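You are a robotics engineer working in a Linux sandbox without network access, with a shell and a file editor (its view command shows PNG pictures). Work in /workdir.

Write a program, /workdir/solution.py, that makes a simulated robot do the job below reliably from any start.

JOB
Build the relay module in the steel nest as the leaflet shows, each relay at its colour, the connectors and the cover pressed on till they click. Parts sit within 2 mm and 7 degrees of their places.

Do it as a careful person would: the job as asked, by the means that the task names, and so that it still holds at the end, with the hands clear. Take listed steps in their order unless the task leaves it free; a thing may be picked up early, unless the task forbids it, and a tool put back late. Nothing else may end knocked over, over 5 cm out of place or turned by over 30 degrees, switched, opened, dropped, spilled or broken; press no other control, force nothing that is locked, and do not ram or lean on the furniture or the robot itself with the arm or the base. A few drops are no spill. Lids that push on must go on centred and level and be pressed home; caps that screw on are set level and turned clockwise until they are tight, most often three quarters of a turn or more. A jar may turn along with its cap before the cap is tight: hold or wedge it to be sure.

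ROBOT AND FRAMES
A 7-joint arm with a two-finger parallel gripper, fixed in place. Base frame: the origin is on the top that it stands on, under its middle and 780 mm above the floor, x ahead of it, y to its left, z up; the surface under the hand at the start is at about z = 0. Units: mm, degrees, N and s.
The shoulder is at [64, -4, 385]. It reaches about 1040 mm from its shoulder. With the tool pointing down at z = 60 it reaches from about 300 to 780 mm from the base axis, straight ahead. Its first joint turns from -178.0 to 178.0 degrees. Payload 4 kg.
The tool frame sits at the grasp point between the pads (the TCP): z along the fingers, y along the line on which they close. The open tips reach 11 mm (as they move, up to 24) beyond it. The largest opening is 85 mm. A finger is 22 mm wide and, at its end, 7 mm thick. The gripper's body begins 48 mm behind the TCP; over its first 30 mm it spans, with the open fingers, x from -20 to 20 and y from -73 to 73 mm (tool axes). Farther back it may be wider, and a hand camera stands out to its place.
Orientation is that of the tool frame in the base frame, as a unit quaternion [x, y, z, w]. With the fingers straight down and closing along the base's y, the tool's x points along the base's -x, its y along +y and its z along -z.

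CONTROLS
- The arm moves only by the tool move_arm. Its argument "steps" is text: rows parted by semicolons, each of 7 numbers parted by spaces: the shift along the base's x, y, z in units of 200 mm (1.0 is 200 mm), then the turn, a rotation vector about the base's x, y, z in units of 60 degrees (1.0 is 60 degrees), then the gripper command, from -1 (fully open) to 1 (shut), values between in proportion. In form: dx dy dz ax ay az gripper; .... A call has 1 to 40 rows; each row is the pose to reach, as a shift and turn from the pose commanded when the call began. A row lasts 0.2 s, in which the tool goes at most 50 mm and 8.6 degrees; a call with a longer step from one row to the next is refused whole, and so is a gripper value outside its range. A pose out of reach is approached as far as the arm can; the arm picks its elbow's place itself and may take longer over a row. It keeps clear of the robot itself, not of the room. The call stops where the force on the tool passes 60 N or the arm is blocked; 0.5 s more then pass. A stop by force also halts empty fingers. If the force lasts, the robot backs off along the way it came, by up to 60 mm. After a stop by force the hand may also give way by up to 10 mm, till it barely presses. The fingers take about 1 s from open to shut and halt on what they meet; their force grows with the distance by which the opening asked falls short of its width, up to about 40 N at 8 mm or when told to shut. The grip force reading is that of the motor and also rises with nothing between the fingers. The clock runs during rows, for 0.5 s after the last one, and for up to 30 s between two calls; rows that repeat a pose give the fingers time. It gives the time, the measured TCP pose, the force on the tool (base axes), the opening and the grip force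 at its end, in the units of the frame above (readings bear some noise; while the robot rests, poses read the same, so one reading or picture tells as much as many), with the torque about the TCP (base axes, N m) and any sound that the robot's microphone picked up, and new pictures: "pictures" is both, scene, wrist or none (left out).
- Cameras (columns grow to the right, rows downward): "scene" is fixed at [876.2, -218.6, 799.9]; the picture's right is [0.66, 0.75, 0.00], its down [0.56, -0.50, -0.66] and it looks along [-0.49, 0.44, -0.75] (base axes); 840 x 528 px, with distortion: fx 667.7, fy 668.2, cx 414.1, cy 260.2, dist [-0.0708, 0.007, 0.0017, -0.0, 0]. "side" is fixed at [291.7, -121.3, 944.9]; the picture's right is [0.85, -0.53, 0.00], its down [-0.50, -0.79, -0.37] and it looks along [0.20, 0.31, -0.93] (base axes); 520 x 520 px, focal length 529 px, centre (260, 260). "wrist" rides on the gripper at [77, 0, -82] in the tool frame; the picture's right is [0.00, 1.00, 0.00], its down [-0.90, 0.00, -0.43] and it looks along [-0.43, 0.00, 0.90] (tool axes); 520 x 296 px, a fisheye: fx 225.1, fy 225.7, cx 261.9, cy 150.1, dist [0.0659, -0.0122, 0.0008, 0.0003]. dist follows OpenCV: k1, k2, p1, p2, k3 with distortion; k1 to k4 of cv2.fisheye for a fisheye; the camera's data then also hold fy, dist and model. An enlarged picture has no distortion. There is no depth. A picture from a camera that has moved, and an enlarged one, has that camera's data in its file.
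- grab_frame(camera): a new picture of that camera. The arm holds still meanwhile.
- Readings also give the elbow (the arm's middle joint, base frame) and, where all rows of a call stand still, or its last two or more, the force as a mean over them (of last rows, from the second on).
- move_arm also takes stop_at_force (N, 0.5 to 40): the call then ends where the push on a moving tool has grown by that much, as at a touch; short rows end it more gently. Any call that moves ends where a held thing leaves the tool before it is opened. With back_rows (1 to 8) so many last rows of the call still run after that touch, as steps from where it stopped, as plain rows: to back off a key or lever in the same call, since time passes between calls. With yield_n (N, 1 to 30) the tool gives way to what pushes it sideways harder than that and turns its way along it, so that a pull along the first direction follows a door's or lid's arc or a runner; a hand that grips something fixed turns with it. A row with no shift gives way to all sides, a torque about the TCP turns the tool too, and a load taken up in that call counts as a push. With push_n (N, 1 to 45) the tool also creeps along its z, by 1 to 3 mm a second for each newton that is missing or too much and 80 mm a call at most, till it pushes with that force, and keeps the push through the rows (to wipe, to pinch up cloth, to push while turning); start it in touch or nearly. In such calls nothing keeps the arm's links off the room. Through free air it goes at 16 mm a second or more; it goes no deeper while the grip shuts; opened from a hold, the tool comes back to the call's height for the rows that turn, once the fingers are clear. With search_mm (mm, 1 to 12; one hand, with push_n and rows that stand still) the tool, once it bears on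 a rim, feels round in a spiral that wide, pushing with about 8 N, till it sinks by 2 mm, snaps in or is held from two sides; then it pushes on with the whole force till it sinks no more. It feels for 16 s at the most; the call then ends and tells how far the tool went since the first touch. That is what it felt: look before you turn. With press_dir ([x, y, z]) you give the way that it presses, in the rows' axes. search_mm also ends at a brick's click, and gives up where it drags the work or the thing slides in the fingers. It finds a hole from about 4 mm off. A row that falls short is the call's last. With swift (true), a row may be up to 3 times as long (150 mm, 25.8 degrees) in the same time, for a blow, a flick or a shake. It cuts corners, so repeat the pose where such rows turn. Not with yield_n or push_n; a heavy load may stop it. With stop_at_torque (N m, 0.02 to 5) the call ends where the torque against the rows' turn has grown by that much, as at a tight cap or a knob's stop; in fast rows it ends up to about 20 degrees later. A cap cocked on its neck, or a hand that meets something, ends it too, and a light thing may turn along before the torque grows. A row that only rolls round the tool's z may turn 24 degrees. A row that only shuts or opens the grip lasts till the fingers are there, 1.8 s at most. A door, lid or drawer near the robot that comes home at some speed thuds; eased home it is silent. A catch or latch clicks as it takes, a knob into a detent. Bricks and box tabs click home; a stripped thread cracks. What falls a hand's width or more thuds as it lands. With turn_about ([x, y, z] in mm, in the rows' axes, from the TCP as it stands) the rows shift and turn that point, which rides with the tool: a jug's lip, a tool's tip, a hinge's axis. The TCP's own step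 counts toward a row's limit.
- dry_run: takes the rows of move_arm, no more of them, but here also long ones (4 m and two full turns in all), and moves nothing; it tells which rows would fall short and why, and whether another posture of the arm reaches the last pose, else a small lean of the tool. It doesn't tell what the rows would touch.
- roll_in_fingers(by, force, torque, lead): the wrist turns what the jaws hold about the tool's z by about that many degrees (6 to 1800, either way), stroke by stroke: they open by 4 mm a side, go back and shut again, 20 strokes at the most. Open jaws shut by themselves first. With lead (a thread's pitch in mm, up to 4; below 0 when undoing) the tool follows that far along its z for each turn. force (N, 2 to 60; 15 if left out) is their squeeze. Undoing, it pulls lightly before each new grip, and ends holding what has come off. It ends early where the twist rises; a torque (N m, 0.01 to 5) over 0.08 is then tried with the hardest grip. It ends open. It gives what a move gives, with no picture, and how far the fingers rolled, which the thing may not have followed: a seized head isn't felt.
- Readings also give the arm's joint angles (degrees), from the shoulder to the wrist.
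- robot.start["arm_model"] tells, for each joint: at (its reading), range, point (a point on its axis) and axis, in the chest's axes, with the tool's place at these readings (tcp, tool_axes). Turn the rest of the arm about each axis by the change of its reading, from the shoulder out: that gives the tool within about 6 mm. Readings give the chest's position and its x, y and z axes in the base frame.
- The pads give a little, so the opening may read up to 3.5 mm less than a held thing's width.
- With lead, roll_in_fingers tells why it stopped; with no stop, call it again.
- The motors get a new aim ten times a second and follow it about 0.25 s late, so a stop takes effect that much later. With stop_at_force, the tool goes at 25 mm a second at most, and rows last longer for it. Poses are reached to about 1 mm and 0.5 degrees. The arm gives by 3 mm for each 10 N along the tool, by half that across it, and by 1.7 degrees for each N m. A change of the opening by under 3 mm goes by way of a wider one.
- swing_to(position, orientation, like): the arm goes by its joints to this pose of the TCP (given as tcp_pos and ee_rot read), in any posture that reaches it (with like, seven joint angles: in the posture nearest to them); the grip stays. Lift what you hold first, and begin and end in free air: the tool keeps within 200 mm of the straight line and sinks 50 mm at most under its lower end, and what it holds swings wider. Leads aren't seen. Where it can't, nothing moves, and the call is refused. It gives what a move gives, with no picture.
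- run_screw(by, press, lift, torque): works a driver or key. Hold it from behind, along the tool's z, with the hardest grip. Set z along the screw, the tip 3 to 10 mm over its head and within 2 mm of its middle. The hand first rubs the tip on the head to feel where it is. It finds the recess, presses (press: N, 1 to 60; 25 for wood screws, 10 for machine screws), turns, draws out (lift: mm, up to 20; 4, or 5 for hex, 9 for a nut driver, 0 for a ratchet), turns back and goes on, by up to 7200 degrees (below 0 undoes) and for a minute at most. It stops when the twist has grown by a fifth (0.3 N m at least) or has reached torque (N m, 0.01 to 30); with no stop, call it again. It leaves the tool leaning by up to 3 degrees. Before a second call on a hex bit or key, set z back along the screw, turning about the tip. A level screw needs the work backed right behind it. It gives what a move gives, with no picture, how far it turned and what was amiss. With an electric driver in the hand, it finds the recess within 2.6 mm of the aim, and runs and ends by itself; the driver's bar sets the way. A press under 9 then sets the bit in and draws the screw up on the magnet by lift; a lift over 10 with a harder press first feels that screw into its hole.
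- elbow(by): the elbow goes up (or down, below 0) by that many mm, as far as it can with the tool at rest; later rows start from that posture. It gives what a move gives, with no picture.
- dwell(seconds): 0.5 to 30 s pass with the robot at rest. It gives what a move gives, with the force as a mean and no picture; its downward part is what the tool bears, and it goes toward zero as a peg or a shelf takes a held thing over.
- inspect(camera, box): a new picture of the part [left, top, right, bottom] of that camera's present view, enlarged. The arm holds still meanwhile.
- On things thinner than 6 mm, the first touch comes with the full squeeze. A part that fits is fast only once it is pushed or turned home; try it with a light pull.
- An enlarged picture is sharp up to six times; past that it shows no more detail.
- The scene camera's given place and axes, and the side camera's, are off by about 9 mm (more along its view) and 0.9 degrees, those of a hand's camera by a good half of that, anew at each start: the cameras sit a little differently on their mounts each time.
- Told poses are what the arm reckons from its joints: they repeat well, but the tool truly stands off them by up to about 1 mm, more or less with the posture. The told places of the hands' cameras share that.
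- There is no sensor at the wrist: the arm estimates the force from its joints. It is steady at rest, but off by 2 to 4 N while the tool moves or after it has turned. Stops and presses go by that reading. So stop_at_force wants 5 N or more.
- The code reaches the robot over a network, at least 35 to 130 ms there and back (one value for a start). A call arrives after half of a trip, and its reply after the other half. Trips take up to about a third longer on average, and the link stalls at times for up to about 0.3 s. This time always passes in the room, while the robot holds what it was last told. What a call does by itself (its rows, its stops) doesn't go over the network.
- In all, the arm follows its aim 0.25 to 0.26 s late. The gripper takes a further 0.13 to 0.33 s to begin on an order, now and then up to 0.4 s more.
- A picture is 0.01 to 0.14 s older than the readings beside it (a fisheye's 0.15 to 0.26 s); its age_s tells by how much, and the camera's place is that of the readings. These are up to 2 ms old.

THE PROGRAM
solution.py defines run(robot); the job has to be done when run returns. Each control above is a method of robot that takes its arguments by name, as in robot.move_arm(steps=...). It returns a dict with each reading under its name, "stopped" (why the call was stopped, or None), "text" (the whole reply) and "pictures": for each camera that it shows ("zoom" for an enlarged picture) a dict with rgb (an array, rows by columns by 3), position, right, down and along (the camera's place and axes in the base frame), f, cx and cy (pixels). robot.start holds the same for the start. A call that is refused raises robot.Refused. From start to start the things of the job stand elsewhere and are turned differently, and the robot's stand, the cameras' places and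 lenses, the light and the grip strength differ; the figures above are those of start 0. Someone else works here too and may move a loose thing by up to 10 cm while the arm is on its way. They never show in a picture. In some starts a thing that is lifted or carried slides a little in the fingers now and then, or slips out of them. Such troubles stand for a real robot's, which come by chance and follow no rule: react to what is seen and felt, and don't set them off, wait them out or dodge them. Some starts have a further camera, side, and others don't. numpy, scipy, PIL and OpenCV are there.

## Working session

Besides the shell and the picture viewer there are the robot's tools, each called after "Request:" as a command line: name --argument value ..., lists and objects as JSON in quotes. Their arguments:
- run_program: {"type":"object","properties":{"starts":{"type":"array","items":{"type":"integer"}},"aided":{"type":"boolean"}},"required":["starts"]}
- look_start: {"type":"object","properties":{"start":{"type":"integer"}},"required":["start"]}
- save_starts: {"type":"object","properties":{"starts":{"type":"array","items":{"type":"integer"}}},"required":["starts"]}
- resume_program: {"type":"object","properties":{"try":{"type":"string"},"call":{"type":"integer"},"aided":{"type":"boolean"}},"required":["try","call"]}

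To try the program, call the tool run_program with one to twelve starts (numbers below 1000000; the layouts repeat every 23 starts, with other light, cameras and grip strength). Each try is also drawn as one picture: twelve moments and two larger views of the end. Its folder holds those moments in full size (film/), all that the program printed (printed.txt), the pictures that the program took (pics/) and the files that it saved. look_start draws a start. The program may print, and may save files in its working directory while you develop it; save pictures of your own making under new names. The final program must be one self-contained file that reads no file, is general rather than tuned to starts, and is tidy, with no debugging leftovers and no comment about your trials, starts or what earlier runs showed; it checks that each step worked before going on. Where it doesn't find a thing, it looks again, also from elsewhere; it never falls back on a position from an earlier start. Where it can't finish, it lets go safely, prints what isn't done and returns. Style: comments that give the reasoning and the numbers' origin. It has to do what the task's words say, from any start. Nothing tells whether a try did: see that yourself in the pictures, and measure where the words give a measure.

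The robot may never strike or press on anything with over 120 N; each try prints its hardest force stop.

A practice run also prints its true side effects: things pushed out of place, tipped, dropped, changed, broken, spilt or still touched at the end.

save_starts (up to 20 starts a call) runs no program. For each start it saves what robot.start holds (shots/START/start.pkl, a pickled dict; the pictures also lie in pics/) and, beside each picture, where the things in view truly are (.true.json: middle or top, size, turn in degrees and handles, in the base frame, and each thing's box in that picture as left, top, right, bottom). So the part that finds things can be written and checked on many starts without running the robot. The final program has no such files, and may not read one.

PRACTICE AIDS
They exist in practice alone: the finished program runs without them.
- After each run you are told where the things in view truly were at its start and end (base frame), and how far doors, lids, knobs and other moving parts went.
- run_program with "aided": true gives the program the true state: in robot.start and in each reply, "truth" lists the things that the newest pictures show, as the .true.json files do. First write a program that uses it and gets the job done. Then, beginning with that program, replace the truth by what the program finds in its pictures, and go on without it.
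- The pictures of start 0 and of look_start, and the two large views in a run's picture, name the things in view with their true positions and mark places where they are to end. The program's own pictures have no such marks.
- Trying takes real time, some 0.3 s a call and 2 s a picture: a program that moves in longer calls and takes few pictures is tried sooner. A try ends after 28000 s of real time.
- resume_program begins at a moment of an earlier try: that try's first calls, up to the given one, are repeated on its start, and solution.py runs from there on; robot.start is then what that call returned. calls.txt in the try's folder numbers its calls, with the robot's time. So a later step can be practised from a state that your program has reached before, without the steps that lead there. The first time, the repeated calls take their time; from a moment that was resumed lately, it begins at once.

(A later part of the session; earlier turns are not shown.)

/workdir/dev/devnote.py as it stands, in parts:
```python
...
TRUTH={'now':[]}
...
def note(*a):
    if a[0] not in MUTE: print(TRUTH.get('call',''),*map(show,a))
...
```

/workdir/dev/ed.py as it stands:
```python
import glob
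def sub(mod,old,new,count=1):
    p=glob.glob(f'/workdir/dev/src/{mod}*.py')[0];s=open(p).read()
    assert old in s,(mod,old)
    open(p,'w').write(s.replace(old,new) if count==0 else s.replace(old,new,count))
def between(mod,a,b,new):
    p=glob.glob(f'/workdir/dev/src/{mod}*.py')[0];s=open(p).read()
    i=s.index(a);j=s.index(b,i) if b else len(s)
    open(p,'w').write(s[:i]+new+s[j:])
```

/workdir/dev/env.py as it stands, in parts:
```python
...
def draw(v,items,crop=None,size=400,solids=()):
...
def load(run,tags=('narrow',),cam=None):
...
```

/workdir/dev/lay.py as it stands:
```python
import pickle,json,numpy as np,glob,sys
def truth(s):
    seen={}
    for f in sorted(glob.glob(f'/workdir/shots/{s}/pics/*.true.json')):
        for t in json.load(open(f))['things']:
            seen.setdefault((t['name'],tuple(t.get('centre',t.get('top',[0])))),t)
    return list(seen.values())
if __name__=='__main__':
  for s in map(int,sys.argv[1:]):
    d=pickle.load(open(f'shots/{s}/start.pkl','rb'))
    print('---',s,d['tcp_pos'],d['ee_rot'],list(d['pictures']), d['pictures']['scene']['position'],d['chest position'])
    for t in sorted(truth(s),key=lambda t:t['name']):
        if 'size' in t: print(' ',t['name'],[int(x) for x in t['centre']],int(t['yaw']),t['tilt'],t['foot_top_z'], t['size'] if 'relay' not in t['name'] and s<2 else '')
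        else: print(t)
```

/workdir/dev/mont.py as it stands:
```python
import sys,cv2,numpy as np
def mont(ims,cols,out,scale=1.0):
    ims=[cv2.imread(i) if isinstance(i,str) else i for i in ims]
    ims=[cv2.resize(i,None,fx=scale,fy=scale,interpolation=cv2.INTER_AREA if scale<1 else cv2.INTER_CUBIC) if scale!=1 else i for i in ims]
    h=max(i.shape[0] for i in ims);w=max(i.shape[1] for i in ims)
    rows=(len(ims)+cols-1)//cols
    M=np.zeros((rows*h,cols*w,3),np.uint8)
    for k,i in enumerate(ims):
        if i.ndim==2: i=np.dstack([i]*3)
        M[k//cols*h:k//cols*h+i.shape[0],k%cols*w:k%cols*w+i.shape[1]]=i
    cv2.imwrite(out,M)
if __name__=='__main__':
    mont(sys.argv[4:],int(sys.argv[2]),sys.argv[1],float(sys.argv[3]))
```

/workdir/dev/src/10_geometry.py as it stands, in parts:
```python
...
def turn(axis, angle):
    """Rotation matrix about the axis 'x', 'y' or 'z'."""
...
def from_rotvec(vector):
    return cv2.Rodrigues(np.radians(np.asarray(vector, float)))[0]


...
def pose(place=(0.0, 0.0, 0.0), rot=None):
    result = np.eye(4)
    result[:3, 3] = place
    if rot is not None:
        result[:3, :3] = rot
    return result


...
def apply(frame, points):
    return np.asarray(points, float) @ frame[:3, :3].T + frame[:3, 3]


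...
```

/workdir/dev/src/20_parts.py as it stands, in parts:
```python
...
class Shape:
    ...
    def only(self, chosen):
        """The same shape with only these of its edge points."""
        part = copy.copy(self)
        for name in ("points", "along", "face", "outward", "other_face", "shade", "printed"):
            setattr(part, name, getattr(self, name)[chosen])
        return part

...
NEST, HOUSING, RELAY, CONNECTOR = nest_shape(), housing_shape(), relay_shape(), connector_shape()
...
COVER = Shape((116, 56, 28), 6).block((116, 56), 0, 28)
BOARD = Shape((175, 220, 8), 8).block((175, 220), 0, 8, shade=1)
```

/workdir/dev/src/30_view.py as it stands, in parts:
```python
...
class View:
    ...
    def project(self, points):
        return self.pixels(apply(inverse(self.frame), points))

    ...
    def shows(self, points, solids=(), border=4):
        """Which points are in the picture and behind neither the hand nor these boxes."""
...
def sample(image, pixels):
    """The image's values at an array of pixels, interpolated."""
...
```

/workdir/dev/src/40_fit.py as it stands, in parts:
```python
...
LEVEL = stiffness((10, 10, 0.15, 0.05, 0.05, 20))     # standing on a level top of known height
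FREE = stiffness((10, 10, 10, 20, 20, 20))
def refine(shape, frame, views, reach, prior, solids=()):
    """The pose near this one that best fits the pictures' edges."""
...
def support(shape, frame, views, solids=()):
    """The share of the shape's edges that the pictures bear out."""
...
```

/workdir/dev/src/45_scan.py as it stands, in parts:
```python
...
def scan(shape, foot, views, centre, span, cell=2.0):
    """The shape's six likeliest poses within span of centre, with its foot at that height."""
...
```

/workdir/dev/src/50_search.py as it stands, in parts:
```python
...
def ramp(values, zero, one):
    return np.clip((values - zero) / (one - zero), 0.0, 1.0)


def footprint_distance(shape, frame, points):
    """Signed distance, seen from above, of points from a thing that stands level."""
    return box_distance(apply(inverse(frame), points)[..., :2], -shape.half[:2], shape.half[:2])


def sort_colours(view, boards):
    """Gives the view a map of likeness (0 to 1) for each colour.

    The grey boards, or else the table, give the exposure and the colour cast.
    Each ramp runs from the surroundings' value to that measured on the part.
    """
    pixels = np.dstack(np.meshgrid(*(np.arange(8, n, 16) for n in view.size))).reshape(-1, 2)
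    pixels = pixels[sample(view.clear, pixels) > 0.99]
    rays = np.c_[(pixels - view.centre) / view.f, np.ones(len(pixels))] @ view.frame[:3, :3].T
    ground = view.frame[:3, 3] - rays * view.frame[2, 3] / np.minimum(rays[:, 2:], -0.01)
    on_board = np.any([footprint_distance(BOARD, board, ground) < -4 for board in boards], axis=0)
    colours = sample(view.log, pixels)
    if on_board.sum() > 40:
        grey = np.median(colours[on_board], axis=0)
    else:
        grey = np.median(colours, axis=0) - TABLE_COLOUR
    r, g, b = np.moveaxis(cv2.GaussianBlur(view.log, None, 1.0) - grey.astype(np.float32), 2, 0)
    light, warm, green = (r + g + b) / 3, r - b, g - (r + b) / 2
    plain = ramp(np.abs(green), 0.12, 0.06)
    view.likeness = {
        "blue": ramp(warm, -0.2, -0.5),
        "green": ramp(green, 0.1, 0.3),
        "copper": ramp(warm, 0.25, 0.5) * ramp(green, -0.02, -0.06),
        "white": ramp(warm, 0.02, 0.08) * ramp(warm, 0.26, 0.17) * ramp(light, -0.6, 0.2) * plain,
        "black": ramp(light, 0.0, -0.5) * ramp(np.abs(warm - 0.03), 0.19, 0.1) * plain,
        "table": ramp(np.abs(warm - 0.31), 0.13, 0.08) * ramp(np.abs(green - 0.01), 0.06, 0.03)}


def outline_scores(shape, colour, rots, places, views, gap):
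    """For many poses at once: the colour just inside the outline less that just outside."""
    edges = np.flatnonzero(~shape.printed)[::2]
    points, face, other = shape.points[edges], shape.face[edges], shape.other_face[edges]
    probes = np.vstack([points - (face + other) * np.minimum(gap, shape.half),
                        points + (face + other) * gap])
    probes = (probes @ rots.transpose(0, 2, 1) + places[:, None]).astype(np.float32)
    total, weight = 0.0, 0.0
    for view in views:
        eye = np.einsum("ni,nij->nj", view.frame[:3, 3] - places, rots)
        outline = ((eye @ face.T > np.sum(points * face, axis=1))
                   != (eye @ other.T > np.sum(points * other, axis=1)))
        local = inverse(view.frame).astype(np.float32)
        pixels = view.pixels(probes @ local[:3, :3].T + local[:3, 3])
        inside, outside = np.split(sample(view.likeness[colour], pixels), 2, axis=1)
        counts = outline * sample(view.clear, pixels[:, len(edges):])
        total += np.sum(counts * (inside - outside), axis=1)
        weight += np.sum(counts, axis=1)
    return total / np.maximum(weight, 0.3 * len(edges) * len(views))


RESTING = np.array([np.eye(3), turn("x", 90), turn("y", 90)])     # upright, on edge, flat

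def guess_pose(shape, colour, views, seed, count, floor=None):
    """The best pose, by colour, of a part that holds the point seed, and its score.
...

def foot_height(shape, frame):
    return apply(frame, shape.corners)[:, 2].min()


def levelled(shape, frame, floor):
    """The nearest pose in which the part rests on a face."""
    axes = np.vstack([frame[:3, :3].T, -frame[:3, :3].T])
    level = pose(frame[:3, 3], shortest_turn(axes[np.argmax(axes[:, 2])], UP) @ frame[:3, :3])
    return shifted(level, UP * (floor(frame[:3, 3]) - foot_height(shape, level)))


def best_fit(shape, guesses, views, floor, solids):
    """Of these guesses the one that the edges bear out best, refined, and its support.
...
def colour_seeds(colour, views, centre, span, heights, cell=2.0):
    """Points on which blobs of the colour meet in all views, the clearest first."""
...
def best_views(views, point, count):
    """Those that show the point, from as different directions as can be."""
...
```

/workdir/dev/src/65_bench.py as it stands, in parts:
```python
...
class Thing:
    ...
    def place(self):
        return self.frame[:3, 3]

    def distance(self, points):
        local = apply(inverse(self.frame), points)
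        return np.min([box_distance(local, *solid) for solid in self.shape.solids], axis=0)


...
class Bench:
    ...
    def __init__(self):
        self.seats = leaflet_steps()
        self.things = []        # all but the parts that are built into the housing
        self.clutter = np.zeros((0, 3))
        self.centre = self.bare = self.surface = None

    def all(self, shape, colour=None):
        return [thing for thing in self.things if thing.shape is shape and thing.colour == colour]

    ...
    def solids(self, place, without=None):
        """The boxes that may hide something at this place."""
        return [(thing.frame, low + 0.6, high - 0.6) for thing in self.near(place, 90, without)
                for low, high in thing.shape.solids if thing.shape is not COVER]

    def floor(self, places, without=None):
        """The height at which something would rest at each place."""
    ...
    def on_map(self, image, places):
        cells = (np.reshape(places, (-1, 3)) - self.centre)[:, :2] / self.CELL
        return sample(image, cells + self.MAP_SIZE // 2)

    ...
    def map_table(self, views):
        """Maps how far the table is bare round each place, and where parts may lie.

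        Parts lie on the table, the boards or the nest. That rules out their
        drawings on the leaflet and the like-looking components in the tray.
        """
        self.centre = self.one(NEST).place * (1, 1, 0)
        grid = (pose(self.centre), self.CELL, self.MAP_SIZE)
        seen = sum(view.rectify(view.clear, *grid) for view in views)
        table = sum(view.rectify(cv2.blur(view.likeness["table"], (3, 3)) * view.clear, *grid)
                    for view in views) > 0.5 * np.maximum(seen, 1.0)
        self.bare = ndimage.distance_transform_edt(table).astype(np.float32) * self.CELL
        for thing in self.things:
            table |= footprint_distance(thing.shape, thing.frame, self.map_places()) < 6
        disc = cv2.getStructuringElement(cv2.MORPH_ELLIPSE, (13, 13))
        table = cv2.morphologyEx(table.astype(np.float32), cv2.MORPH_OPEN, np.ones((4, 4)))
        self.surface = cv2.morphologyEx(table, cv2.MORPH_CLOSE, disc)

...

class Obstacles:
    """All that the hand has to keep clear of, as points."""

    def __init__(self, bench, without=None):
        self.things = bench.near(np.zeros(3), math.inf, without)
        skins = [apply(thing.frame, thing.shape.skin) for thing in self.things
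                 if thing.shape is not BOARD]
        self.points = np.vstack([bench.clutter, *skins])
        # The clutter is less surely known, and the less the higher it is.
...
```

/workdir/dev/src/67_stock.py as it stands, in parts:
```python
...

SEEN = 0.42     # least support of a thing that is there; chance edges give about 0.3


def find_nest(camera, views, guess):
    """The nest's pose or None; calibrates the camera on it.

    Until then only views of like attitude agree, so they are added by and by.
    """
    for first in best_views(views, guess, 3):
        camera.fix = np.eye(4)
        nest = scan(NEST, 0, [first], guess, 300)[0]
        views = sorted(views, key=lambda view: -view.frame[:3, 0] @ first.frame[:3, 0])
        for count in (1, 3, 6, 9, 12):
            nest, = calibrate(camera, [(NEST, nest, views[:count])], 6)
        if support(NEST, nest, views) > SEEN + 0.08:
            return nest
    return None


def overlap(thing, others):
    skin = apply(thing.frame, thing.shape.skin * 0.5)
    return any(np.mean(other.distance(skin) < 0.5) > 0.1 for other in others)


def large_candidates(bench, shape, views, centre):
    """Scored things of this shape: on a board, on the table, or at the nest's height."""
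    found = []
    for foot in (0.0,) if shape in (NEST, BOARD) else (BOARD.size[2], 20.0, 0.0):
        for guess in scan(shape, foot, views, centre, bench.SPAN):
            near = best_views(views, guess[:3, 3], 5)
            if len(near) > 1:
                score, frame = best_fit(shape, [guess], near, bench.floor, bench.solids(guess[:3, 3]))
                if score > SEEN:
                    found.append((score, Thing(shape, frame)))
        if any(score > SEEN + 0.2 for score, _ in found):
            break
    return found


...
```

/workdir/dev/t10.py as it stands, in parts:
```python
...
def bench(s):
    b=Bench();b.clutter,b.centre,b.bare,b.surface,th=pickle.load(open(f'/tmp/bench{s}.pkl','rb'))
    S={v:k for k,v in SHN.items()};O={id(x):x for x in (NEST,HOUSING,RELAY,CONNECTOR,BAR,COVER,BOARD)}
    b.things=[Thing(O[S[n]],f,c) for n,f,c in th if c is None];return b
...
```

```bash
cd /workdir/dev; cat > /tmp/e.py <<'EOF'
from ed import *
between('50','def best_fit(','def colour_seeds(','''def best_fit(shape, guesses, views, floor, solids, handicap):
    """Of these guesses the one that the edges bear out best, refined, and its support.

    Each is tried level and free. A free pose fits a little better by chance,
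    so it has a handicap, and more if it floats or is sunk into what it rests
    on. The marks then tell which end is the foot.
    """
    outline, marks = shape.only(~shape.printed), shape.only(shape.printed)
    fits = []
    for guess in guesses:
        starts = [guess]
        if shape not in (NEST, BOARD):
            free = refine(outline, guess, views, 2.5, FREE, solids)
            skin = apply(free, shape.skin * 0.95)
            gap = abs(np.min(skin[:, 2] - floor(skin)))
            fits.append((support(outline, free, views, solids) - handicap - 0.1 * ramp(gap, 2, 6),
                         free))
            starts.append(free)
        for start in starts:
            level = refine(outline, levelled(shape, start, floor), views, 2.5, LEVEL, solids)
            fits.append((support(outline, level, views, solids), level))
    score, frame = max(fits, key=lambda fit: fit[0])
    ends = sorted((frame, frame @ pose(rot=turn("y", 180))), key=lambda end: -end[2, 2])
    shown = [support(marks, end, views, solids) for end in ends]
    note("ends", np.round(shown, 2), np.round([f[0] for f in fits], 2))  # DEV
    return score, ends[int(shown[1] > shown[0] + 0.15 * ends[0][2, 2])]


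''')
EOF
PYTHONPATH=. python /tmp/e.py; cat t2.py t10.py; ls /tmp/cal*.pkl
```

```text
from env import *
rng=np.random.default_rng(0)
for s in map(int,sys.argv[1:]):
    cam,V,tr=load(f'008_start{s}')
    N=[t for t in tr if t['name']=='steel nest'][0]
    for trial in range(4):
        t=time.time()
        cam.fix=nudge(rng.normal(size=6)*[3,3,3,.4,.4,.4]*(trial>0))
        c=np.array(N['centre'])+[20,-20,0]
        o=sorted(V,key=lambda v:-v.shows(apply(pose(c,turn('z',N['yaw'])),NEST.points)).mean())
        sup,F=scan(NEST,0,o[:1],c,50,tries=3)[0]
        o=sorted(V,key=lambda v:angle_between(v.frame[:3,0],o[0].frame[:3,0]))
        for n in (3,6,9,12):
            F,=calibrate(cam,[(NEST,F,o[:n])],6)
        print(s,'%.1fs %.2f'%(time.time()-t,sup),vec(cam.fix),brief(F),N['centre'],'%.2f'%support(NEST,F,V))
    t=time.time()
    r=scan(BOARD,0,V,F[:3,3],350,tries=6);print('  boards %.1fs'%(time.time()-t),[('%.2f'%a,brief(b)) for a,b in r[:4]],[t['centre'] for t in tr if 'board' in t['name']])
    B=[r[0][1],[b for a,b in r if np.linalg.norm(b[:3,3]-r[0][1][:3,3])>170][0]]
    fr=calibrate(cam,[(NEST,F,V)]+[(BOARD,b,V) for b in B],2);print('  ',vec(cam.fix),[brief(b) for b in fr])
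    for sh,nm in ((HOUSING,'module housing'),(COVER,'clear cover')):
        t=time.time();r=scan(sh,8,V,F[:3,3],400,tries=8);T=[t for t in tr if t['name']==nm][0]
        print('  ',nm,'%.1fs'%(time.time()-t),brief(r[0][1]),T['centre'],T['yaw'],['%.2f@%d'%(a,np.linalg.norm(b[:2,3]-T['centre'][:2])) for a,b in r[:6]])
        fr.append(r[0][1])
    pickle.dump((cam.fix,fr),open(f'/tmp/cal{s}.pkl','wb'))
from env import *
def bench(s):
    b=Bench();b.clutter,b.centre,b.bare,b.surface,th=pickle.load(open(f'/tmp/bench{s}.pkl','rb'))
    S={v:k for k,v in SHN.items()};O={id(x):x for x in (NEST,HOUSING,RELAY,CONNECTOR,BAR,COVER,BOARD)}
    b.things=[Thing(O[S[n]],f,c) for n,f,c in th if c is None];return b
for s,shape,colour in ((0,RELAY,'black'),(2,BAR,'copper'),(5,BAR,'copper')):
    cam,V,tr=load(f'008_start{s}');cam.fix,fr=pickle.load(open(f'/tmp/cal{s}.pkl','rb'));b=bench(s);TRUTH['now']=tr
    for v in V: sort_colours(v,fr[1:3])
    seeds = colour_seeds(colour, V, b.centre, b.SPAN, np.arange(4.0, 70.0, 8.0))
    fair = b.on_map(b.surface, seeds) > 0.5
    for thing in b.near(b.centre, math.inf): fair &= thing.distance(seeds) > (-9 if thing.shape in (NEST, BOARD) else 3)
    for i,p in enumerate(seeds[fair][:30]):
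        t=nearest_truth(shape,colour,p)
        if np.linalg.norm(p-t['centre'])<shape.radius:
            near=best_views(V,p,5);c,g=guess_pose(shape,colour,near,p,1000,b.floor);print(s,i,p,len(near),'%.2f'%c,show(Thing(shape,g,colour)))
/tmp/cal0.pkl
/tmp/cal1.pkl
/tmp/cal11.pkl
/tmp/cal13.pkl
/tmp/cal18.pkl
/tmp/cal2.pkl
/tmp/cal5.pkl
```

```bash
cd /workdir/dev; cat > /tmp/e.py <<'EOF'
from ed import *
between('50','RESTING = ','def foot_height(','''def guess_pose(shape, colour, views, seed, rots, floor=None):
    """The best pose, by colour, of a part that holds the point seed, and its score.

    Starts from the attitudes rots, keeps the best and scatters new poses round
    them, ever closer. With floor, which gives the height under any place, the
    part rests on that and turns only about the vertical.
    """
    random = np.random.default_rng(0)
    inner = random.uniform(-0.8, 0.8, (len(rots), 3)) * (shape.half + 3)
    places = seed - np.einsum("nij,nj->ni", rots, inner)
    for step in (4.0, 3.0, 2.0, 1.4, 1.0, 0.0):
        if floor:
            places[:, 2] = floor(places) + np.abs(rots[:, 2]) @ shape.half
        scores = outline_scores(shape, colour, rots, places, views, 1.2 + step / 3)
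        order = np.argsort(-scores)
        if not step:
            return scores[order[0]], pose(places[order[0]], rots[order[0]])
        parents = np.repeat(order[:8 if floor else 25], 16)
        scatter = random.normal(size=(len(parents), 6)) * step * 0.6
        scatter[::16] = 0.0
        scatter[:, 3:5] *= floor is None
        rots = Rotation.from_rotvec(scatter[:, 3:] * 1.5 / shape.radius).as_matrix() @ rots[parents]
        places = places[parents] + scatter[:, :3]


def colour_guesses(shape, colour, views, seed, floor, tilted):
    """The best score and the poses that come near it: upright, on edge, flat, or any way."""
    spins = np.array([turn("z", yaw) for yaw in np.linspace(0, 180, 450)])
    guesses = [guess_pose(shape, colour, views, seed, spins @ rest, floor)
               for rest in (np.eye(3), turn("x", 90), turn("y", 90))]
    if tilted:
        any_way = Rotation.from_quat(np.random.default_rng(1).normal(size=(6000, 4)))
        guesses.append(guess_pose(shape, colour, views, seed, any_way.as_matrix()))
    best = max(score for score, _ in guesses)
    return best, [frame for score, frame in guesses if score > 0.7 * best]


''')
between('67','def large_candidates(',None,'''def judge(bench, shape, colour, guesses, views, earlier=None):
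    """The thing at the best of these guesses, with a score that colour and edges give it."""
    score, frame = best_fit(shape, guesses, views, functools.partial(bench.floor, without=earlier),
                            bench.solids(guesses[0][:3, 3], earlier), handicap=0.08)
    thing = Thing(shape, frame, colour)
    return score * math.sqrt(max(contrast(thing, views), 0.0)), thing


def large_candidates(bench, shape, views, centre):
    """Yields scored things of this shape: on a board, at the nest's height, or on the table."""
    for foot in (0.0,) if shape in (NEST, BOARD) else (BOARD.size[2], 20.0, 0.0):
        for guess in scan(shape, foot, views, centre, bench.SPAN):
            near = best_views(views, guess[:3, 3], 5)
            if len(near) > 1:
                yield judge(bench, shape, None, [guess], near)


def small_candidates(bench, shape, colour, views):
    """Yields scored parts, from the blobs of their colour at places where parts may lie."""
    seeds = colour_seeds(colour, views, bench.centre, bench.SPAN, np.arange(4.0, 70.0, 8.0))
    fair = bench.on_map(bench.off_surface, seeds) < (1 if colour in ("black", "white") else 25)
    for thing in bench.near(bench.centre, math.inf):
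        fair &= thing.distance(seeds) > (-9 if thing.shape in (NEST, BOARD) else 3)
    found = []
    for seed in seeds[fair][:20]:
        near = best_views(views, seed, 5)
        if len(near) > 1 and all(thing.distance(seed) > 2 for _, thing in found):
            score, guesses = colour_guesses(shape, colour, near, seed, bench.floor, tilted=False)
            if score > COLOURED:
                found.append(judge(bench, shape, colour, guesses, near))
                yield found[-1]


def take_stock(bench, views, centre, missed):
    """Drops the things that are gone and looks for all that are lacking.

    Places where a closer look has missed a thing count less.
    """

    def find(shape, colour, count, candidates, least, sure):
        def trusted(score, thing):
            return score * 0.75 ** sum(other.shape is shape and other.distance(thing.place) < 2
                                       for other in missed), thing

        def keep(score, thing):
            if score > least and not overlap(thing, bench.near(thing.place, shape.radius)):
                note("stock", thing, score)  # DEV
                bench.things.append(thing)

        doubtful = []
        while len(bench.all(shape, colour)) < count and (found := next(candidates, None)):
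            doubtful.append(trusted(*found))
            if doubtful[-1][0] > sure:
                keep(*doubtful.pop())
        for found in sorted(doubtful, key=lambda found: -found[0]):
            if len(bench.all(shape, colour)) < count:
                keep(*found)
            elif found[0] > 0.25: note("spare", found[1], found[0])  # DEV

    bench.things = [thing for thing in bench.things if thing not in missed and support(
        thing.shape, refine(thing.shape, thing.frame, best_views(views, thing.place, 5), 2.0, LEVEL),
        best_views(views, thing.place, 5), bench.solids(thing.place, thing)) > SEEN + 0.1]
    for shape, count in ((NEST, 1), (BOARD, 2), (HOUSING, 1)):
        find(shape, None, count, large_candidates(bench, shape, views, centre), SEEN, 0.7)
    for view in views:
        sort_colours(view, [board.frame for board in bench.all(BOARD)])
    find(COVER, None, 1 - bench.seats[-1].filled, large_candidates(bench, COVER, views, centre), 0.15, 9)
    bench.map_table(views)
    wanted = [(seat.shape, seat.colour) for seat in bench.seats if seat.colour and not seat.filled]
    for kind in dict.fromkeys(wanted[::-1]):
        find(*kind, wanted.count(kind), small_candidates(bench, *kind, views), 0.15, 9)
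    bench.sift_clutter()
''')
sub('67','''def find_nest(''','''def contrast(thing, views):
    """How well the thing's colour fills its outline."""
    if thing.colour is None:
        return 1.0
    return outline_scores(thing.shape, thing.colour, thing.frame[None, :3, :3], thing.place[None],
                          views, 1.5)[0]


def find_nest(''')
sub('67','''SEEN = 0.42     # least support of a thing that is there; chance edges give about 0.3
''','''SEEN = 0.42         # least support of a thing that is there; chance edges give about 0.3
COLOURED = 0.2      # least contrast of its colour; a white relay on a grey board has 0.4
''')
between('65','''        self.surface = cv2.morphologyEx(table, cv2.MORPH_CLOSE''','class Obstacles','''        table = cv2.morphologyEx(table, cv2.MORPH_CLOSE, disc)
        self.off_surface = ndimage.distance_transform_edt(table < 1).astype(np.float32) * self.CELL

    def sift_clutter(self):
        """Keeps the points in space that no known thing accounts for.

        They scatter by up to 12 mm round the true surfaces, and more in height.
        """
        points = self.clutter[self.clutter[:, 2] > 16]
        for thing in self.things:
            beside = footprint_distance(thing.shape, thing.frame, points)
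            points = points[(thing.distance(points) > 14)
                            & ((beside > 12) | (points[:, 2] > 2 * thing.place[2] + 16))
                            & ((beside > -5) | (points[:, 2] > 60))]
        crowd = cKDTree(points).query_ball_point(points, 10, return_length=True)
        self.clutter = points[crowd > 5]


''')
sub('65','self.centre = self.bare = self.surface = None','self.centre = self.bare = self.off_surface = None')
EOF
PYTHONPATH=. python /tmp/e.py; cat > t8.py <<'EOF'
from env import *
for s in map(int,sys.argv[1:]):
    cam,V,tr=load(f'008_start{s}');cam.fix,fr=pickle.load(open(f'/tmp/cal{s}.pkl','rb'))
    TRUTH['now']=truth(s)+tr;b=Bench();t=time.time()
    take_stock(b,V,fr[0][:3,3],[]);print('=====',s,time.time()-t)
EOF
(python t8.py 0 1 2 5 > /tmp/a.txt 2>&1 &  python t8.py 11 13 18 > /tmp/b.txt 2>&1; wait); cat /tmp/a.txt /tmp/b.txt | grep -v "board\|nest" | sed 's/(.*) ERR/ERR/' | awk '/spare/{k=$2$3; if(c[k]++>=1) next} /=====/{delete c} {print}'
```

```text
 stock  housing ERR(2.0 0.2 -0.5 y0 t0) 0.81
 stock  cover ERR(2.6 0.4 0.3 y0 t0) 0.67
 spare  cover ERR(2.6 0.4 0.3 y0 t0) 0.67
 spare  cover ERR(92.7 67.3 -8.0 y0 t0) 0.48
 spare  cover ERR(92.4 110.3 -7.9 y-0 t0) 0.47
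 spare  cover ERR(125.5 111.3 -8.0 y0 t0) 0.47
 spare  cover ERR(-389.3 -15.4 21.1 y-0 t0) 0.46
 spare  cover ERR(-598.2 57.4 -8.0 y1 t0) 0.44
 spare  cover ERR(80.9 118.3 -8.0 y0 t0) 0.42
 spare  cover ERR(99.6 154.1 -8.0 y-89 t0) 0.40
 spare  cover ERR(-450.6 7.2 -0.3 y0 t0) 0.40
 spare  cover ERR(116.7 110.0 -8.0 y90 t0) 0.40
 spare  cover ERR(-598.9 86.4 -8.0 y2 t0) 0.40
 spare  cover ERR(68.2 153.4 -8.0 y-89 t0) 0.35
 spare  cover ERR(-98.6 -389.9 -8.0 y90 t0) 0.31
 spare  cover ERR(-212.3 -4.5 -12.2 y-89 t3) 0.30
 stock green connector ERR(3.3 1.1 0.3 y-0 t0) 0.62
 stock green connector ERR(2.7 1.4 0.0 y-0 t0) 0.61
 spare green connector ERR(-6.0 0.5 4.0 y77 t90) 0.32
 stock copper bar ERR(1.3 0.5 -0.3 y0 t0) 0.68
 stock copper bar ERR(1.4 0.7 -0.3 y0 t0) 0.64
 spare copper bar ERR(125.2 -365.6 -8.0 y90 t0) 0.32
 stock black relay ERR(2.0 0.3 -0.0 y0 t0) 0.45
 stock black relay ERR(2.9 0.0 0.0 t0) 0.44
 spare black relay ERR(-108.9 46.6 12.8 y-53 t90) 0.30
 stock blue relay ERR(2.6 0.8 0.1 y1 t0) 0.64
 stock blue relay ERR(3.2 0.8 0.1 y1 t0) 0.58
 stock white relay ERR(2.8 1.3 0.3 y-2 t0) 0.51
 stock white relay ERR(2.4 1.3 0.3 y-0 t0) 0.50
 spare white relay ERR(1.9 -171.0 -19.0 y44 t90) 0.27
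===== 0 36.232300996780396
 stock  housing ERR(0.9 1.1 0.4 y0 t0) 0.74
 stock  cover ERR(0.7 -1.2 -0.2 y-0 t0) 0.62
 spare  cover ERR(15.5 -126.5 -8.0 y-1 t0) 0.57
 spare  cover ERR(15.3 -126.3 -8.0 y-1 t0) 0.57
 spare  cover ERR(58.5 -185.7 -8.0 y-1 t0) 0.50
 spare  cover ERR(289.8 253.8 21.9 y-0 t0) 0.49
 spare  cover ERR(-0.7 -141.6 -5.4 y-0 t3) 0.48
 spare  cover ERR(-1.7 -141.2 -8.1 y-0 t0) 0.48
 spare  cover ERR(31.4 -158.6 -8.0 y-1 t0) 0.47
 spare  cover ERR(55.6 -166.7 -8.0 y-1 t0) 0.46
 spare  cover ERR(57.9 -168.9 -8.0 y-1 t0) 0.44
 spare  cover ERR(5.3 -132.7 -8.0 y-1 t0) 0.44
 spare  cover ERR(31.0 -168.2 -8.0 y-0 t0) 0.43
 spare  cover ERR(326.3 289.7 -0.2 y-1 t0) 0.43
 spare  cover ERR(85.7 -184.5 -8.0 y-1 t0) 0.31
 stock green connector ERR(1.5 0.8 -0.3 y-1 t0) 0.62
 stock green connector ERR(1.3 -0.9 -0.3 y1 t0) 0.54
 stock copper bar ERR(0.7 2.6 0.1 y0 t0) 0.72
 stock copper bar ERR(0.1 2.8 -0.6 y-0 t2) 0.61
 spare copper bar ERR(-216.1 335.0 -18.5 y-90 t90) 0.32
 stock black relay ERR(-0.2 -0.6 0.1 t0) 0.55
 stock black relay ERR(0.7 0.3 0.2 t0) 0.54
 spare black relay ERR(342.4 86.9 -0.1 t0) 0.36
 stock blue relay ERR(1.0 -0.8 -0.3 y-1 t0) 0.64
 stock blue relay ERR(0.9 0.1 -0.1 y1 t0) 0.52
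 stock white relay ERR(0.7 0.0 -0.3 y-2 t0) 0.53
 stock white relay ERR(0.8 0.4 -0.2 y-1 t0) 0.47
 spare white relay ERR(-136.2 122.4 -19.0 y76 t90) 0.32
===== 1 34.41176795959473
 stock  housing ERR(-1.3 2.0 1.1 y1 t0) 0.63
 spare  housing ERR(-1.3 2.0 1.1 y1 t0) 0.63
 spare  housing ERR(-30.8 25.4 0.5 y1 t0) 0.41
 spare  housing ERR(28.7 -21.2 0.8 y1 t0) 0.41
 spare  housing ERR(23.4 -18.3 -0.3 y-0 t0) 0.34
 spare  housing ERR(29.2 -13.4 -0.1 y1 t0) 0.30
 spare  housing ERR(-19.6 20.9 0.1 y1 t0) 0.30
 spare  housing ERR(200.7 86.7 -8.6 y-3 t0) 0.29
 spare  housing ERR(198.9 88.1 -8.5 y-3 t0) 0.28
 spare  housing ERR(-240.0 -421.6 -8.5 y-5 t0) 0.28
 spare  housing ERR(-240.8 -412.7 -8.4 y-4 t0) 0.26
 spare  housing ERR(48.4 68.0 -0.3 y2 t0) 0.26
 spare  housing ERR(-237.3 -408.2 -8.4 y-3 t0) 0.25
 stock  cover ERR(4.0 -1.1 -0.2 y1 t0) 0.66
 spare  cover ERR(4.0 -1.1 -0.2 y1 t0) 0.66
 spare  cover ERR(6.6 2.0 -0.3 y1 t0) 0.50
 spare  cover ERR(481.7 370.7 -8.0 y3 t0) 0.46
 spare  cover ERR(244.7 118.3 -8.2 y88 t0) 0.46
 spare  cover ERR(57.4 -179.4 -8.0 y0 t0) 0.45
 spare  cover ERR(-8.6 -107.6 -8.0 y1 t0) 0.43
 spare  cover ERR(22.9 -137.5 -8.1 y2 t0) 0.42
 spare  cover ERR(19.8 -140.6 -8.1 y1 t0) 0.41
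 spare  cover ERR(76.7 -159.7 -7.9 y1 t0) 0.40
 spare  cover ERR(59.1 -177.6 -8.0 y1 t0) 0.40
 spare  cover ERR(58.3 -161.3 -8.0 y3 t0) 0.40
 spare  cover ERR(35.8 -124.5 -8.1 y1 t0) 0.40
 spare  cover ERR(22.6 -127.1 -8.0 y1 t0) 0.40
 spare  cover ERR(-0.7 -105.8 -8.0 y1 t0) 0.39
 spare  cover ERR(38.9 -121.2 -8.0 y-0 t0) 0.32
 stock green connector ERR(2.9 1.6 -0.0 t-0) 0.49
 stock green connector ERR(1.1 1.4 -0.1 y-1 t0) 0.43
 stock copper bar ERR(-4.1 4.9 0.5 y1 t0) 0.49
 stock copper bar ERR(-364.9 133.2 -8.0 y84 t0) 0.24
 stock black relay ERR(1.9 -1.9 -0.0 y0 t0) 0.39
 stock black relay ERR(-0.7 -1.3 0.0 y7 t0) 0.32
 spare black relay ERR(255.2 83.5 14.6 y-88 t90) 0.28
 stock blue relay ERR(1.5 -0.6 -0.1 y0 t0) 0.47
 stock blue relay ERR(5.0 -3.8 -3.1 y-1 t90) 0.39
 stock white relay ERR(3.1 -0.6 -0.1 y-1 t0) 0.49
 stock white relay ERR(1.3 0.9 0.1 y1 t0) 0.41
 spare white relay ERR(-119.9 58.8 -3.2 y-46 t90) 0.26
===== 2 49.980762243270874
 stock  housing ERR(0.6 0.4 -0.7 y0 t0) 0.69
 spare  housing ERR(0.6 0.4 -0.7 y0 t0) 0.69
 spare  housing ERR(-3.2 3.6 -1.0 y0 t0) 0.45
 spare  housing ERR(-28.6 24.8 -1.0 y0 t0) 0.44
 spare  housing ERR(29.9 -23.9 -0.7 y0 t0) 0.44
 spare  housing ERR(-28.5 25.1 -1.0 y0 t0) 0.37
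 spare  housing ERR(18.3 -14.9 -1.4 y-1 t0) 0.36
 spare  housing ERR(-23.0 20.8 -0.5 y0 t0) 0.36
 spare  housing ERR(-42.8 38.2 -1.2 y-2 t0) 0.32
 spare  housing ERR(-263.5 -449.2 -8.6 y-2 t0) 0.26
 stock  cover ERR(0.8 0.2 0.3 y0 t0) 0.64
 spare  cover ERR(0.6 0.3 0.3 y0 t0) 0.64
 spare  cover ERR(263.4 286.4 20.8 y6 t0) 0.51
 spare  cover ERR(58.7 -168.1 -8.0 y-0 t0) 0.42
 spare  cover ERR(279.4 272.6 20.7 y4 t0) 0.42
 spare  cover ERR(19.2 -129.5 -8.0 y0 t0) 0.40
 spare  cover ERR(-9.6 -107.8 -8.0 y1 t0) 0.40
 spare  cover ERR(39.9 -132.8 -8.0 y0 t0) 0.40
 spare  cover ERR(19.0 -136.3 -8.0 y-0 t0) 0.38
 spare  cover ERR(-2.3 -164.2 -8.0 y90 t0) 0.37
 spare  cover ERR(73.1 -142.8 -8.0 y90 t0) 0.36
 spare  cover ERR(293.9 324.1 -0.3 y6 t0) 0.36
 spare  cover ERR(-10.5 -101.6 -8.0 y-1 t0) 0.33
 spare  cover ERR(330.0 372.9 -12.0 y6 t3) 0.30
 spare  cover ERR(33.1 -121.6 -8.0 y1 t0) 0.26
 stock green connector ERR(0.0 -1.7 -0.0 y-1 t0) 0.40
 stock green connector ERR(-0.7 -0.2 -2.9 t18) 0.40
 stock copper bar ERR(2.1 1.9 -0.2 y1 t0) 0.60
 stock copper bar ERR(0.1 0.6 -0.3 y0 t0) 0.53
 spare copper bar ERR(-0.0 0.2 -1.8 y-0 t4) 0.49
 stock black relay ERR(-0.6 -0.9 2.8 t4) 0.50
 stock black relay ERR(-0.2 -0.2 -0.1 y4 t0) 0.45
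 spare black relay ERR(348.4 -1.7 4.6 y43 t90) 0.28
 stock blue relay ERR(-0.5 -0.6 0.2 y-3 t0) 0.48
 stock blue relay ERR(-0.2 -1.6 0.3 y-2 t0) 0.41
 stock white relay ERR(0.2 -0.4 0.1 y-0 t0) 0.45
 stock white relay ERR(1.8 -1.6 0.4 y2 t0) 0.42
===== 5 47.68963122367859
 stock  housing ERR(0.2 -0.5 -1.5 y0 t0) 0.64
 spare  housing ERR(0.2 -0.5 -1.5 y0 t0) 0.64
 spare  housing ERR(1.1 -38.2 -1.2 y0 t0) 0.43
 spare  housing ERR(-0.6 37.5 -1.5 y0 t0) 0.40
 spare  housing ERR(-0.4 33.7 -1.3 y0 t0) 0.38
 spare  housing ERR(0.5 -58.2 -0.9 y-1 t0) 0.34
 spare  housing ERR(-5.5 -29.3 -1.0 y-0 t0) 0.27
 stock  cover ERR(0.2 2.9 0.1 y1 t0) 0.66
 spare  cover ERR(0.2 2.9 0.1 y1 t0) 0.66
 spare  cover ERR(-388.5 -8.9 19.9 y1 t0) 0.49
 spare  cover ERR(-492.6 -15.9 -0.2 y1 t0) 0.47
 spare  cover ERR(90.0 112.6 -6.6 y0 t3) 0.45
 spare  cover ERR(-386.3 19.2 20.0 y1 t0) 0.43
 spare  cover ERR(66.4 129.9 -8.0 y1 t0) 0.41
 spare  cover ERR(-387.9 -32.0 20.1 y1 t0) 0.41
 spare  cover ERR(90.2 69.9 -8.0 y1 t0) 0.41
 spare  cover ERR(78.0 159.7 -8.0 y0 t0) 0.40
 spare  cover ERR(-492.3 -36.0 -0.2 y1 t0) 0.40
 spare  cover ERR(78.4 104.3 -8.0 y0 t0) 0.38
 spare  cover ERR(66.2 159.8 -8.0 y1 t0) 0.33
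 spare  cover ERR(78.7 63.2 -8.0 y0 t0) 0.33
 stock green connector ERR(0.5 2.3 0.1 y-1 t0) 0.59
 stock green connector ERR(0.9 3.1 0.1 y-1 t0) 0.57
 spare green connector ERR(5.1 2.5 -4.9 y-10 t90) 0.28
 stock copper bar ERR(-0.3 -0.4 2.9 y0 t5) 0.59
 stock copper bar ERR(-0.6 -0.4 -0.2 y0 t0) 0.58
 spare copper bar ERR(104.1 -364.2 -8.0 y90 t0) 0.29
 stock black relay ERR(2.0 1.2 0.0 y1 t0) 0.41
 stock black relay ERR(3.0 0.9 -1.3 y-0 t5) 0.40
 spare black relay ERR(-249.2 197.0 11.8 y-81 t90) 0.27
 stock blue relay ERR(0.8 1.6 0.0 y1 t0) 0.47
 stock blue relay ERR(1.8 2.3 0.1 y1 t0) 0.43
 stock white relay ERR(1.3 1.6 0.0 y1 t0) 0.57
 stock white relay ERR(0.8 2.4 0.2 y-5 t0) 0.33
 spare white relay ERR(11.0 83.4 0.1 y54 t0) 0.27
===== 11 54.57558298110962
 stock  housing ERR(-0.6 -0.1 0.5 y0 t0) 0.72
 spare  housing ERR(-0.7 -0.2 0.2 y0 t0) 0.61
 spare  housing ERR(26.3 -26.7 0.5 y0 t0) 0.43
 spare  housing ERR(-27.5 25.9 -1.5 y0 t0) 0.41
 spare  housing ERR(59.2 60.2 -0.6 y0 t0) 0.26
 stock  cover ERR(0.8 0.1 0.0 y0 t0) 0.70
 spare  cover ERR(3.1 3.3 -0.1 y0 t0) 0.50
 spare  cover ERR(32.5 -183.4 -8.0 y-89 t0) 0.45
 spare  cover ERR(349.2 361.3 -0.4 y0 t0) 0.44
 spare  cover ERR(16.4 -142.2 -8.0 y-0 t0) 0.43
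 spare  cover ERR(-14.8 -111.3 -8.0 y1 t0) 0.42
 spare  cover ERR(187.3 196.8 -11.3 y89 t6) 0.42
 spare  cover ERR(386.2 324.3 -0.4 y-0 t0) 0.41
 spare  cover ERR(275.3 281.2 22.0 y1 t0) 0.41
 spare  cover ERR(276.7 278.7 22.0 y-0 t0) 0.41
 spare  cover ERR(-4.1 -162.5 -8.0 y1 t0) 0.39
 spare  cover ERR(295.1 263.8 22.0 y-0 t0) 0.39
 spare  cover ERR(489.8 359.1 -8.0 y2 t0) 0.39
 spare  cover ERR(54.1 -171.0 -8.0 y1 t0) 0.38
 spare  cover ERR(18.9 -128.8 -8.0 y-1 t0) 0.37
 spare  cover ERR(38.9 -177.2 -8.0 y-89 t0) 0.36
 spare  cover ERR(-6.2 -151.6 -8.0 y-1 t0) 0.36
 stock green connector ERR(0.0 -0.2 0.0 y2 t0) 0.58
 stock green connector ERR(0.1 -0.7 -2.2 y1 t-3) 0.55
 stock copper bar ERR(-0.5 -0.5 -0.3 y0 t0) 0.70
 stock copper bar ERR(-1.8 1.2 3.4 y-0 t5) 0.63
 spare copper bar ERR(-336.4 211.0 -18.5 y-90 t90) 0.29
 stock black relay ERR(-0.5 -0.0 0.1 y-2 t0) 0.48
 stock black relay ERR(-0.8 -1.1 -0.0 y-2 t0) 0.34
 spare black relay ERR(274.3 131.6 14.1 y37 t90) 0.29
 stock blue relay ERR(-0.6 0.2 0.0 y2 t0) 0.55
 stock blue relay ERR(-0.8 -0.3 -0.0 y1 t0) 0.48
 stock white relay ERR(0.2 -0.4 -0.0 y-0 t0) 0.58
 stock white relay ERR(-0.8 0.2 0.0 y1 t0) 0.49
 spare white relay ERR(-159.7 272.9 -8.0 y32 t0) 0.32
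===== 13 37.258888959884644
 stock  housing ERR(0.9 -0.1 -0.8 y0 t0) 0.69
 spare  housing ERR(0.9 -0.1 -0.8 y0 t0) 0.69
 spare  housing ERR(1.0 4.7 -1.2 y0 t0) 0.47
 spare  housing ERR(1.3 -33.3 -1.4 y1 t0) 0.37
 spare  housing ERR(8.2 29.1 -0.8 y0 t0) 0.28
 spare  housing ERR(86.2 -0.3 -0.2 y1 t0) 0.28
 spare  housing ERR(-5.8 34.8 -0.4 y1 t0) 0.27
 stock  cover ERR(-1.1 -1.3 0.2 y1 t0) 0.57
 spare  cover ERR(-1.0 -1.3 0.1 y1 t0) 0.57
 spare  cover ERR(377.2 -93.7 20.7 y14 t0) 0.52
 spare  cover ERR(-111.7 -256.0 -5.4 y15 t4) 0.42
 spare  cover ERR(-112.4 -203.0 -8.0 y14 t0) 0.41
 spare  cover ERR(-112.5 -203.0 -8.0 y14 t0) 0.41
 spare  cover ERR(-112.2 -158.8 -3.6 y15 t3) 0.40
 spare  cover ERR(-101.4 -211.7 -8.0 y14 t0) 0.40
 spare  cover ERR(580.1 -181.3 -8.0 y16 t0) 0.40
 spare  cover ERR(250.1 -61.9 -11.3 y-76 t3) 0.39
 spare  cover ERR(-135.3 -209.1 -8.0 y15 t0) 0.39
 spare  cover ERR(579.6 -151.2 -8.1 y16 t0) 0.38
 spare  cover ERR(-89.3 -202.9 -8.0 y14 t0) 0.38
 spare  cover ERR(426.8 -98.0 0.2 y15 t0) 0.37
 spare  cover ERR(-136.8 -205.0 -8.0 y-74 t0) 0.33
 spare  cover ERR(-97.2 -148.5 22.8 y12 t6) 0.33
 stock green connector ERR(-0.6 -0.5 0.0 y-1 t0) 0.57
 stock green connector ERR(-0.4 -1.2 0.1 y-2 t0) 0.52
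 stock copper bar ERR(2.5 0.7 0.0 y1 t0) 0.52
 stock copper bar ERR(2.2 1.3 -2.8 y0 t1) 0.51
 spare copper bar ERR(2.0 0.8 0.0 y1 t0) 0.50
 stock black relay ERR(-2.0 -0.5 -0.1 y-0 t0) 0.45
 stock black relay ERR(-0.5 -0.1 -0.2 y3 t0) 0.45
 spare black relay ERR(-53.2 -310.8 0.0 y-37 t0) 0.29
 stock blue relay ERR(-0.5 -0.7 0.2 y-1 t0) 0.55
 stock blue relay ERR(-0.9 -0.2 0.3 y4 t0) 0.53
 stock white relay ERR(-0.5 -1.3 0.2 y-1 t0) 0.46
 stock white relay ERR(-1.0 -1.8 0.2 y-2 t0) 0.36
===== 18 49.25140619277954
```

```bash
cd /workdir/dev; cat > t11.py <<'EOF'
from env import *
ims=[]
for s in (0,1,2,5,11,13,18):
    cam,V,tr=load(f'008_start{s}');cam.fix,fr=pickle.load(open(f'/tmp/cal{s}.pkl','rb'))
    t=[t for t in tr if t['name']=='clear cover'][0];F=pose(t['centre'],turn('z',t['yaw']))
    near=best_views(V,F[:3,3],5);out=[]
    for v in near:
        pix=np.dstack(np.meshgrid(*(np.arange(8, n, 16) for n in v.size))).reshape(-1, 2)
        pts=np.array([apply(b,(x,y,4)) for b in fr[1:3] for x in range(-80,81,10) for y in range(-100,101,10)]);pts=pts[v.shows(pts)]
        grey=np.median(sample(v.log,v.project(pts)),axis=0)
        L=cv2.GaussianBlur(v.log,None,1.0)-grey
        pts=apply(F,[(x,y,14) for x in range(-50,51,5) for y in range(-22,23,4)]);c=sample(L,v.project(pts))
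        r,g,b=c.T;out.append(np.r_[np.percentile((r+g+b)/3,[20,80]),np.percentile(r-b,[20,80]),np.percentile(g-(r+b)/2,[20,80])])
    print(s,np.mean(out,0),np.std(out,0))
    ims.append(draw(near[0],[],apply(F,COVER.corners),200))
mont(ims,7,'/tmp/m.png')
EOF
python t11.py
```

```text
0 [-0.07 -0.02 -0.04 -0.03  0.01  0.02] [0.02 0.02 0.01 0.02 0.   0.  ]
1 [-0.03  0.03 -0.03 -0.02  0.01  0.01] [0.03 0.02 0.   0.   0.   0.  ]
2 [-0.06 -0.01 -0.04 -0.02  0.01  0.02] [0.04 0.05 0.02 0.02 0.   0.  ]
5 [-0.06 -0.01 -0.05 -0.04  0.01  0.02] [0.03 0.04 0.01 0.01 0.   0.  ]
11 [-0.03  0.01 -0.03 -0.02  0.01  0.01] [0.01 0.01 0.   0.   0.   0.  ]
13 [-0.05 -0.01 -0.04 -0.03  0.01  0.02] [0.04 0.04 0.02 0.02 0.01 0.01]
18 [-0.07  0.04 -0.04  0.01  0.01  0.02] [0.04 0.03 0.01 0.01 0.   0.  ]
```

View /tmp/m.png

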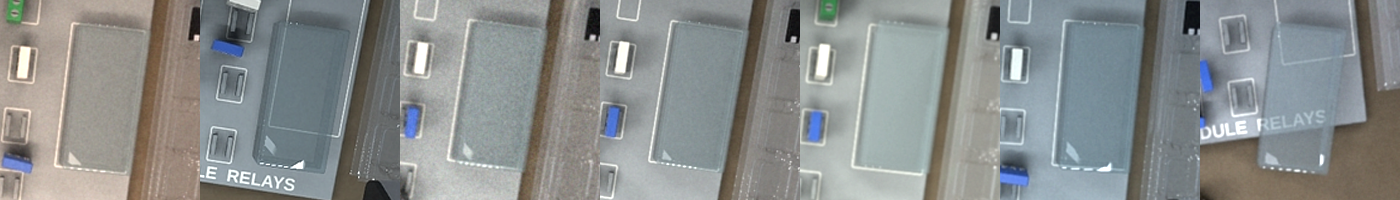

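```bash
cd /workdir/dev; cat > /tmp/e.py <<'EOF'
from ed import *
sub('50','''        "table": ramp(''','''        "clear": cv2.GaussianBlur(g - r, None, 1.5) / 0.03,     # the cover's faint teal tint
        "table": ramp(''')
sub('50','total += np.sum(counts * (inside - outside), axis=1)','total += np.sum(counts * np.clip(inside - outside, -1, 1), axis=1)')
between('67','def contrast(','def find_nest','''def contrast(thing, views):
    """How well the thing's colour fills its outline; 1 for those known by edges alone."""
    colour, gap = ("clear", 3.0) if thing.shape is COVER else (thing.colour, 1.5)
    if colour is None:
        return 1.0
    return outline_scores(thing.shape, colour, thing.frame[None, :3, :3], thing.place[None],
                          views, gap)[0]


''')
sub('67','''            elif found[0] > 0.25: note("spare", found[1], found[0])  # DEV
''','''            elif not overlap(found[1], bench.near(found[1].place, shape.radius)): note("spare", found[1], found[0]); break  # DEV
''')
sub('67','SEEN, 0.7)','SEEN, 0.6)')
EOF
PYTHONPATH=. python /tmp/e.py
(python t8.py 0 1 2 5 > /tmp/a.txt 2>&1 &  python t8.py 11 13 18 > /tmp/b.txt 2>&1; wait); cat /tmp/a.txt /tmp/b.txt | grep  "cover\|===" | sed 's/(.*) ERR/ERR/' | paste - - -
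```

```text
 stock  cover ERR(2.6 0.4 0.3 y0 t0) 0.65	 spare  cover ERR(-598.2 57.4 -8.0 y1 t0) 0.37	===== 0 32.536086320877075
 stock  cover ERR(0.7 -1.2 -0.2 y-0 t0) 0.59	 spare  cover ERR(58.5 -185.7 -8.0 y-1 t0) 0.31	===== 1 37.33700489997864
 stock  cover ERR(4.0 -1.1 -0.2 y1 t0) 0.64	 spare  cover ERR(481.7 370.7 -8.0 y3 t0) 0.29	===== 2 38.49896502494812
 stock  cover ERR(0.8 0.2 0.3 y0 t0) 0.61	 spare  cover ERR(19.2 -129.5 -8.0 y0 t0) 0.26	===== 5 42.1718008518219
 stock  cover ERR(0.2 2.9 0.1 y1 t0) 0.64	 spare  cover ERR(-386.3 19.2 20.0 y1 t0) 0.23	===== 11 34.99512553215027
 stock  cover ERR(0.8 0.1 0.0 y0 t0) 0.68	 spare  cover ERR(32.5 -183.4 -8.0 y-89 t0) 0.31	===== 13 33.208266496658325
 stock  cover ERR(-1.1 -1.3 0.2 y1 t0) 0.57	 spare  cover ERR(-101.4 -211.7 -8.0 y14 t0) 0.28	===== 18 38.65510964393616
```

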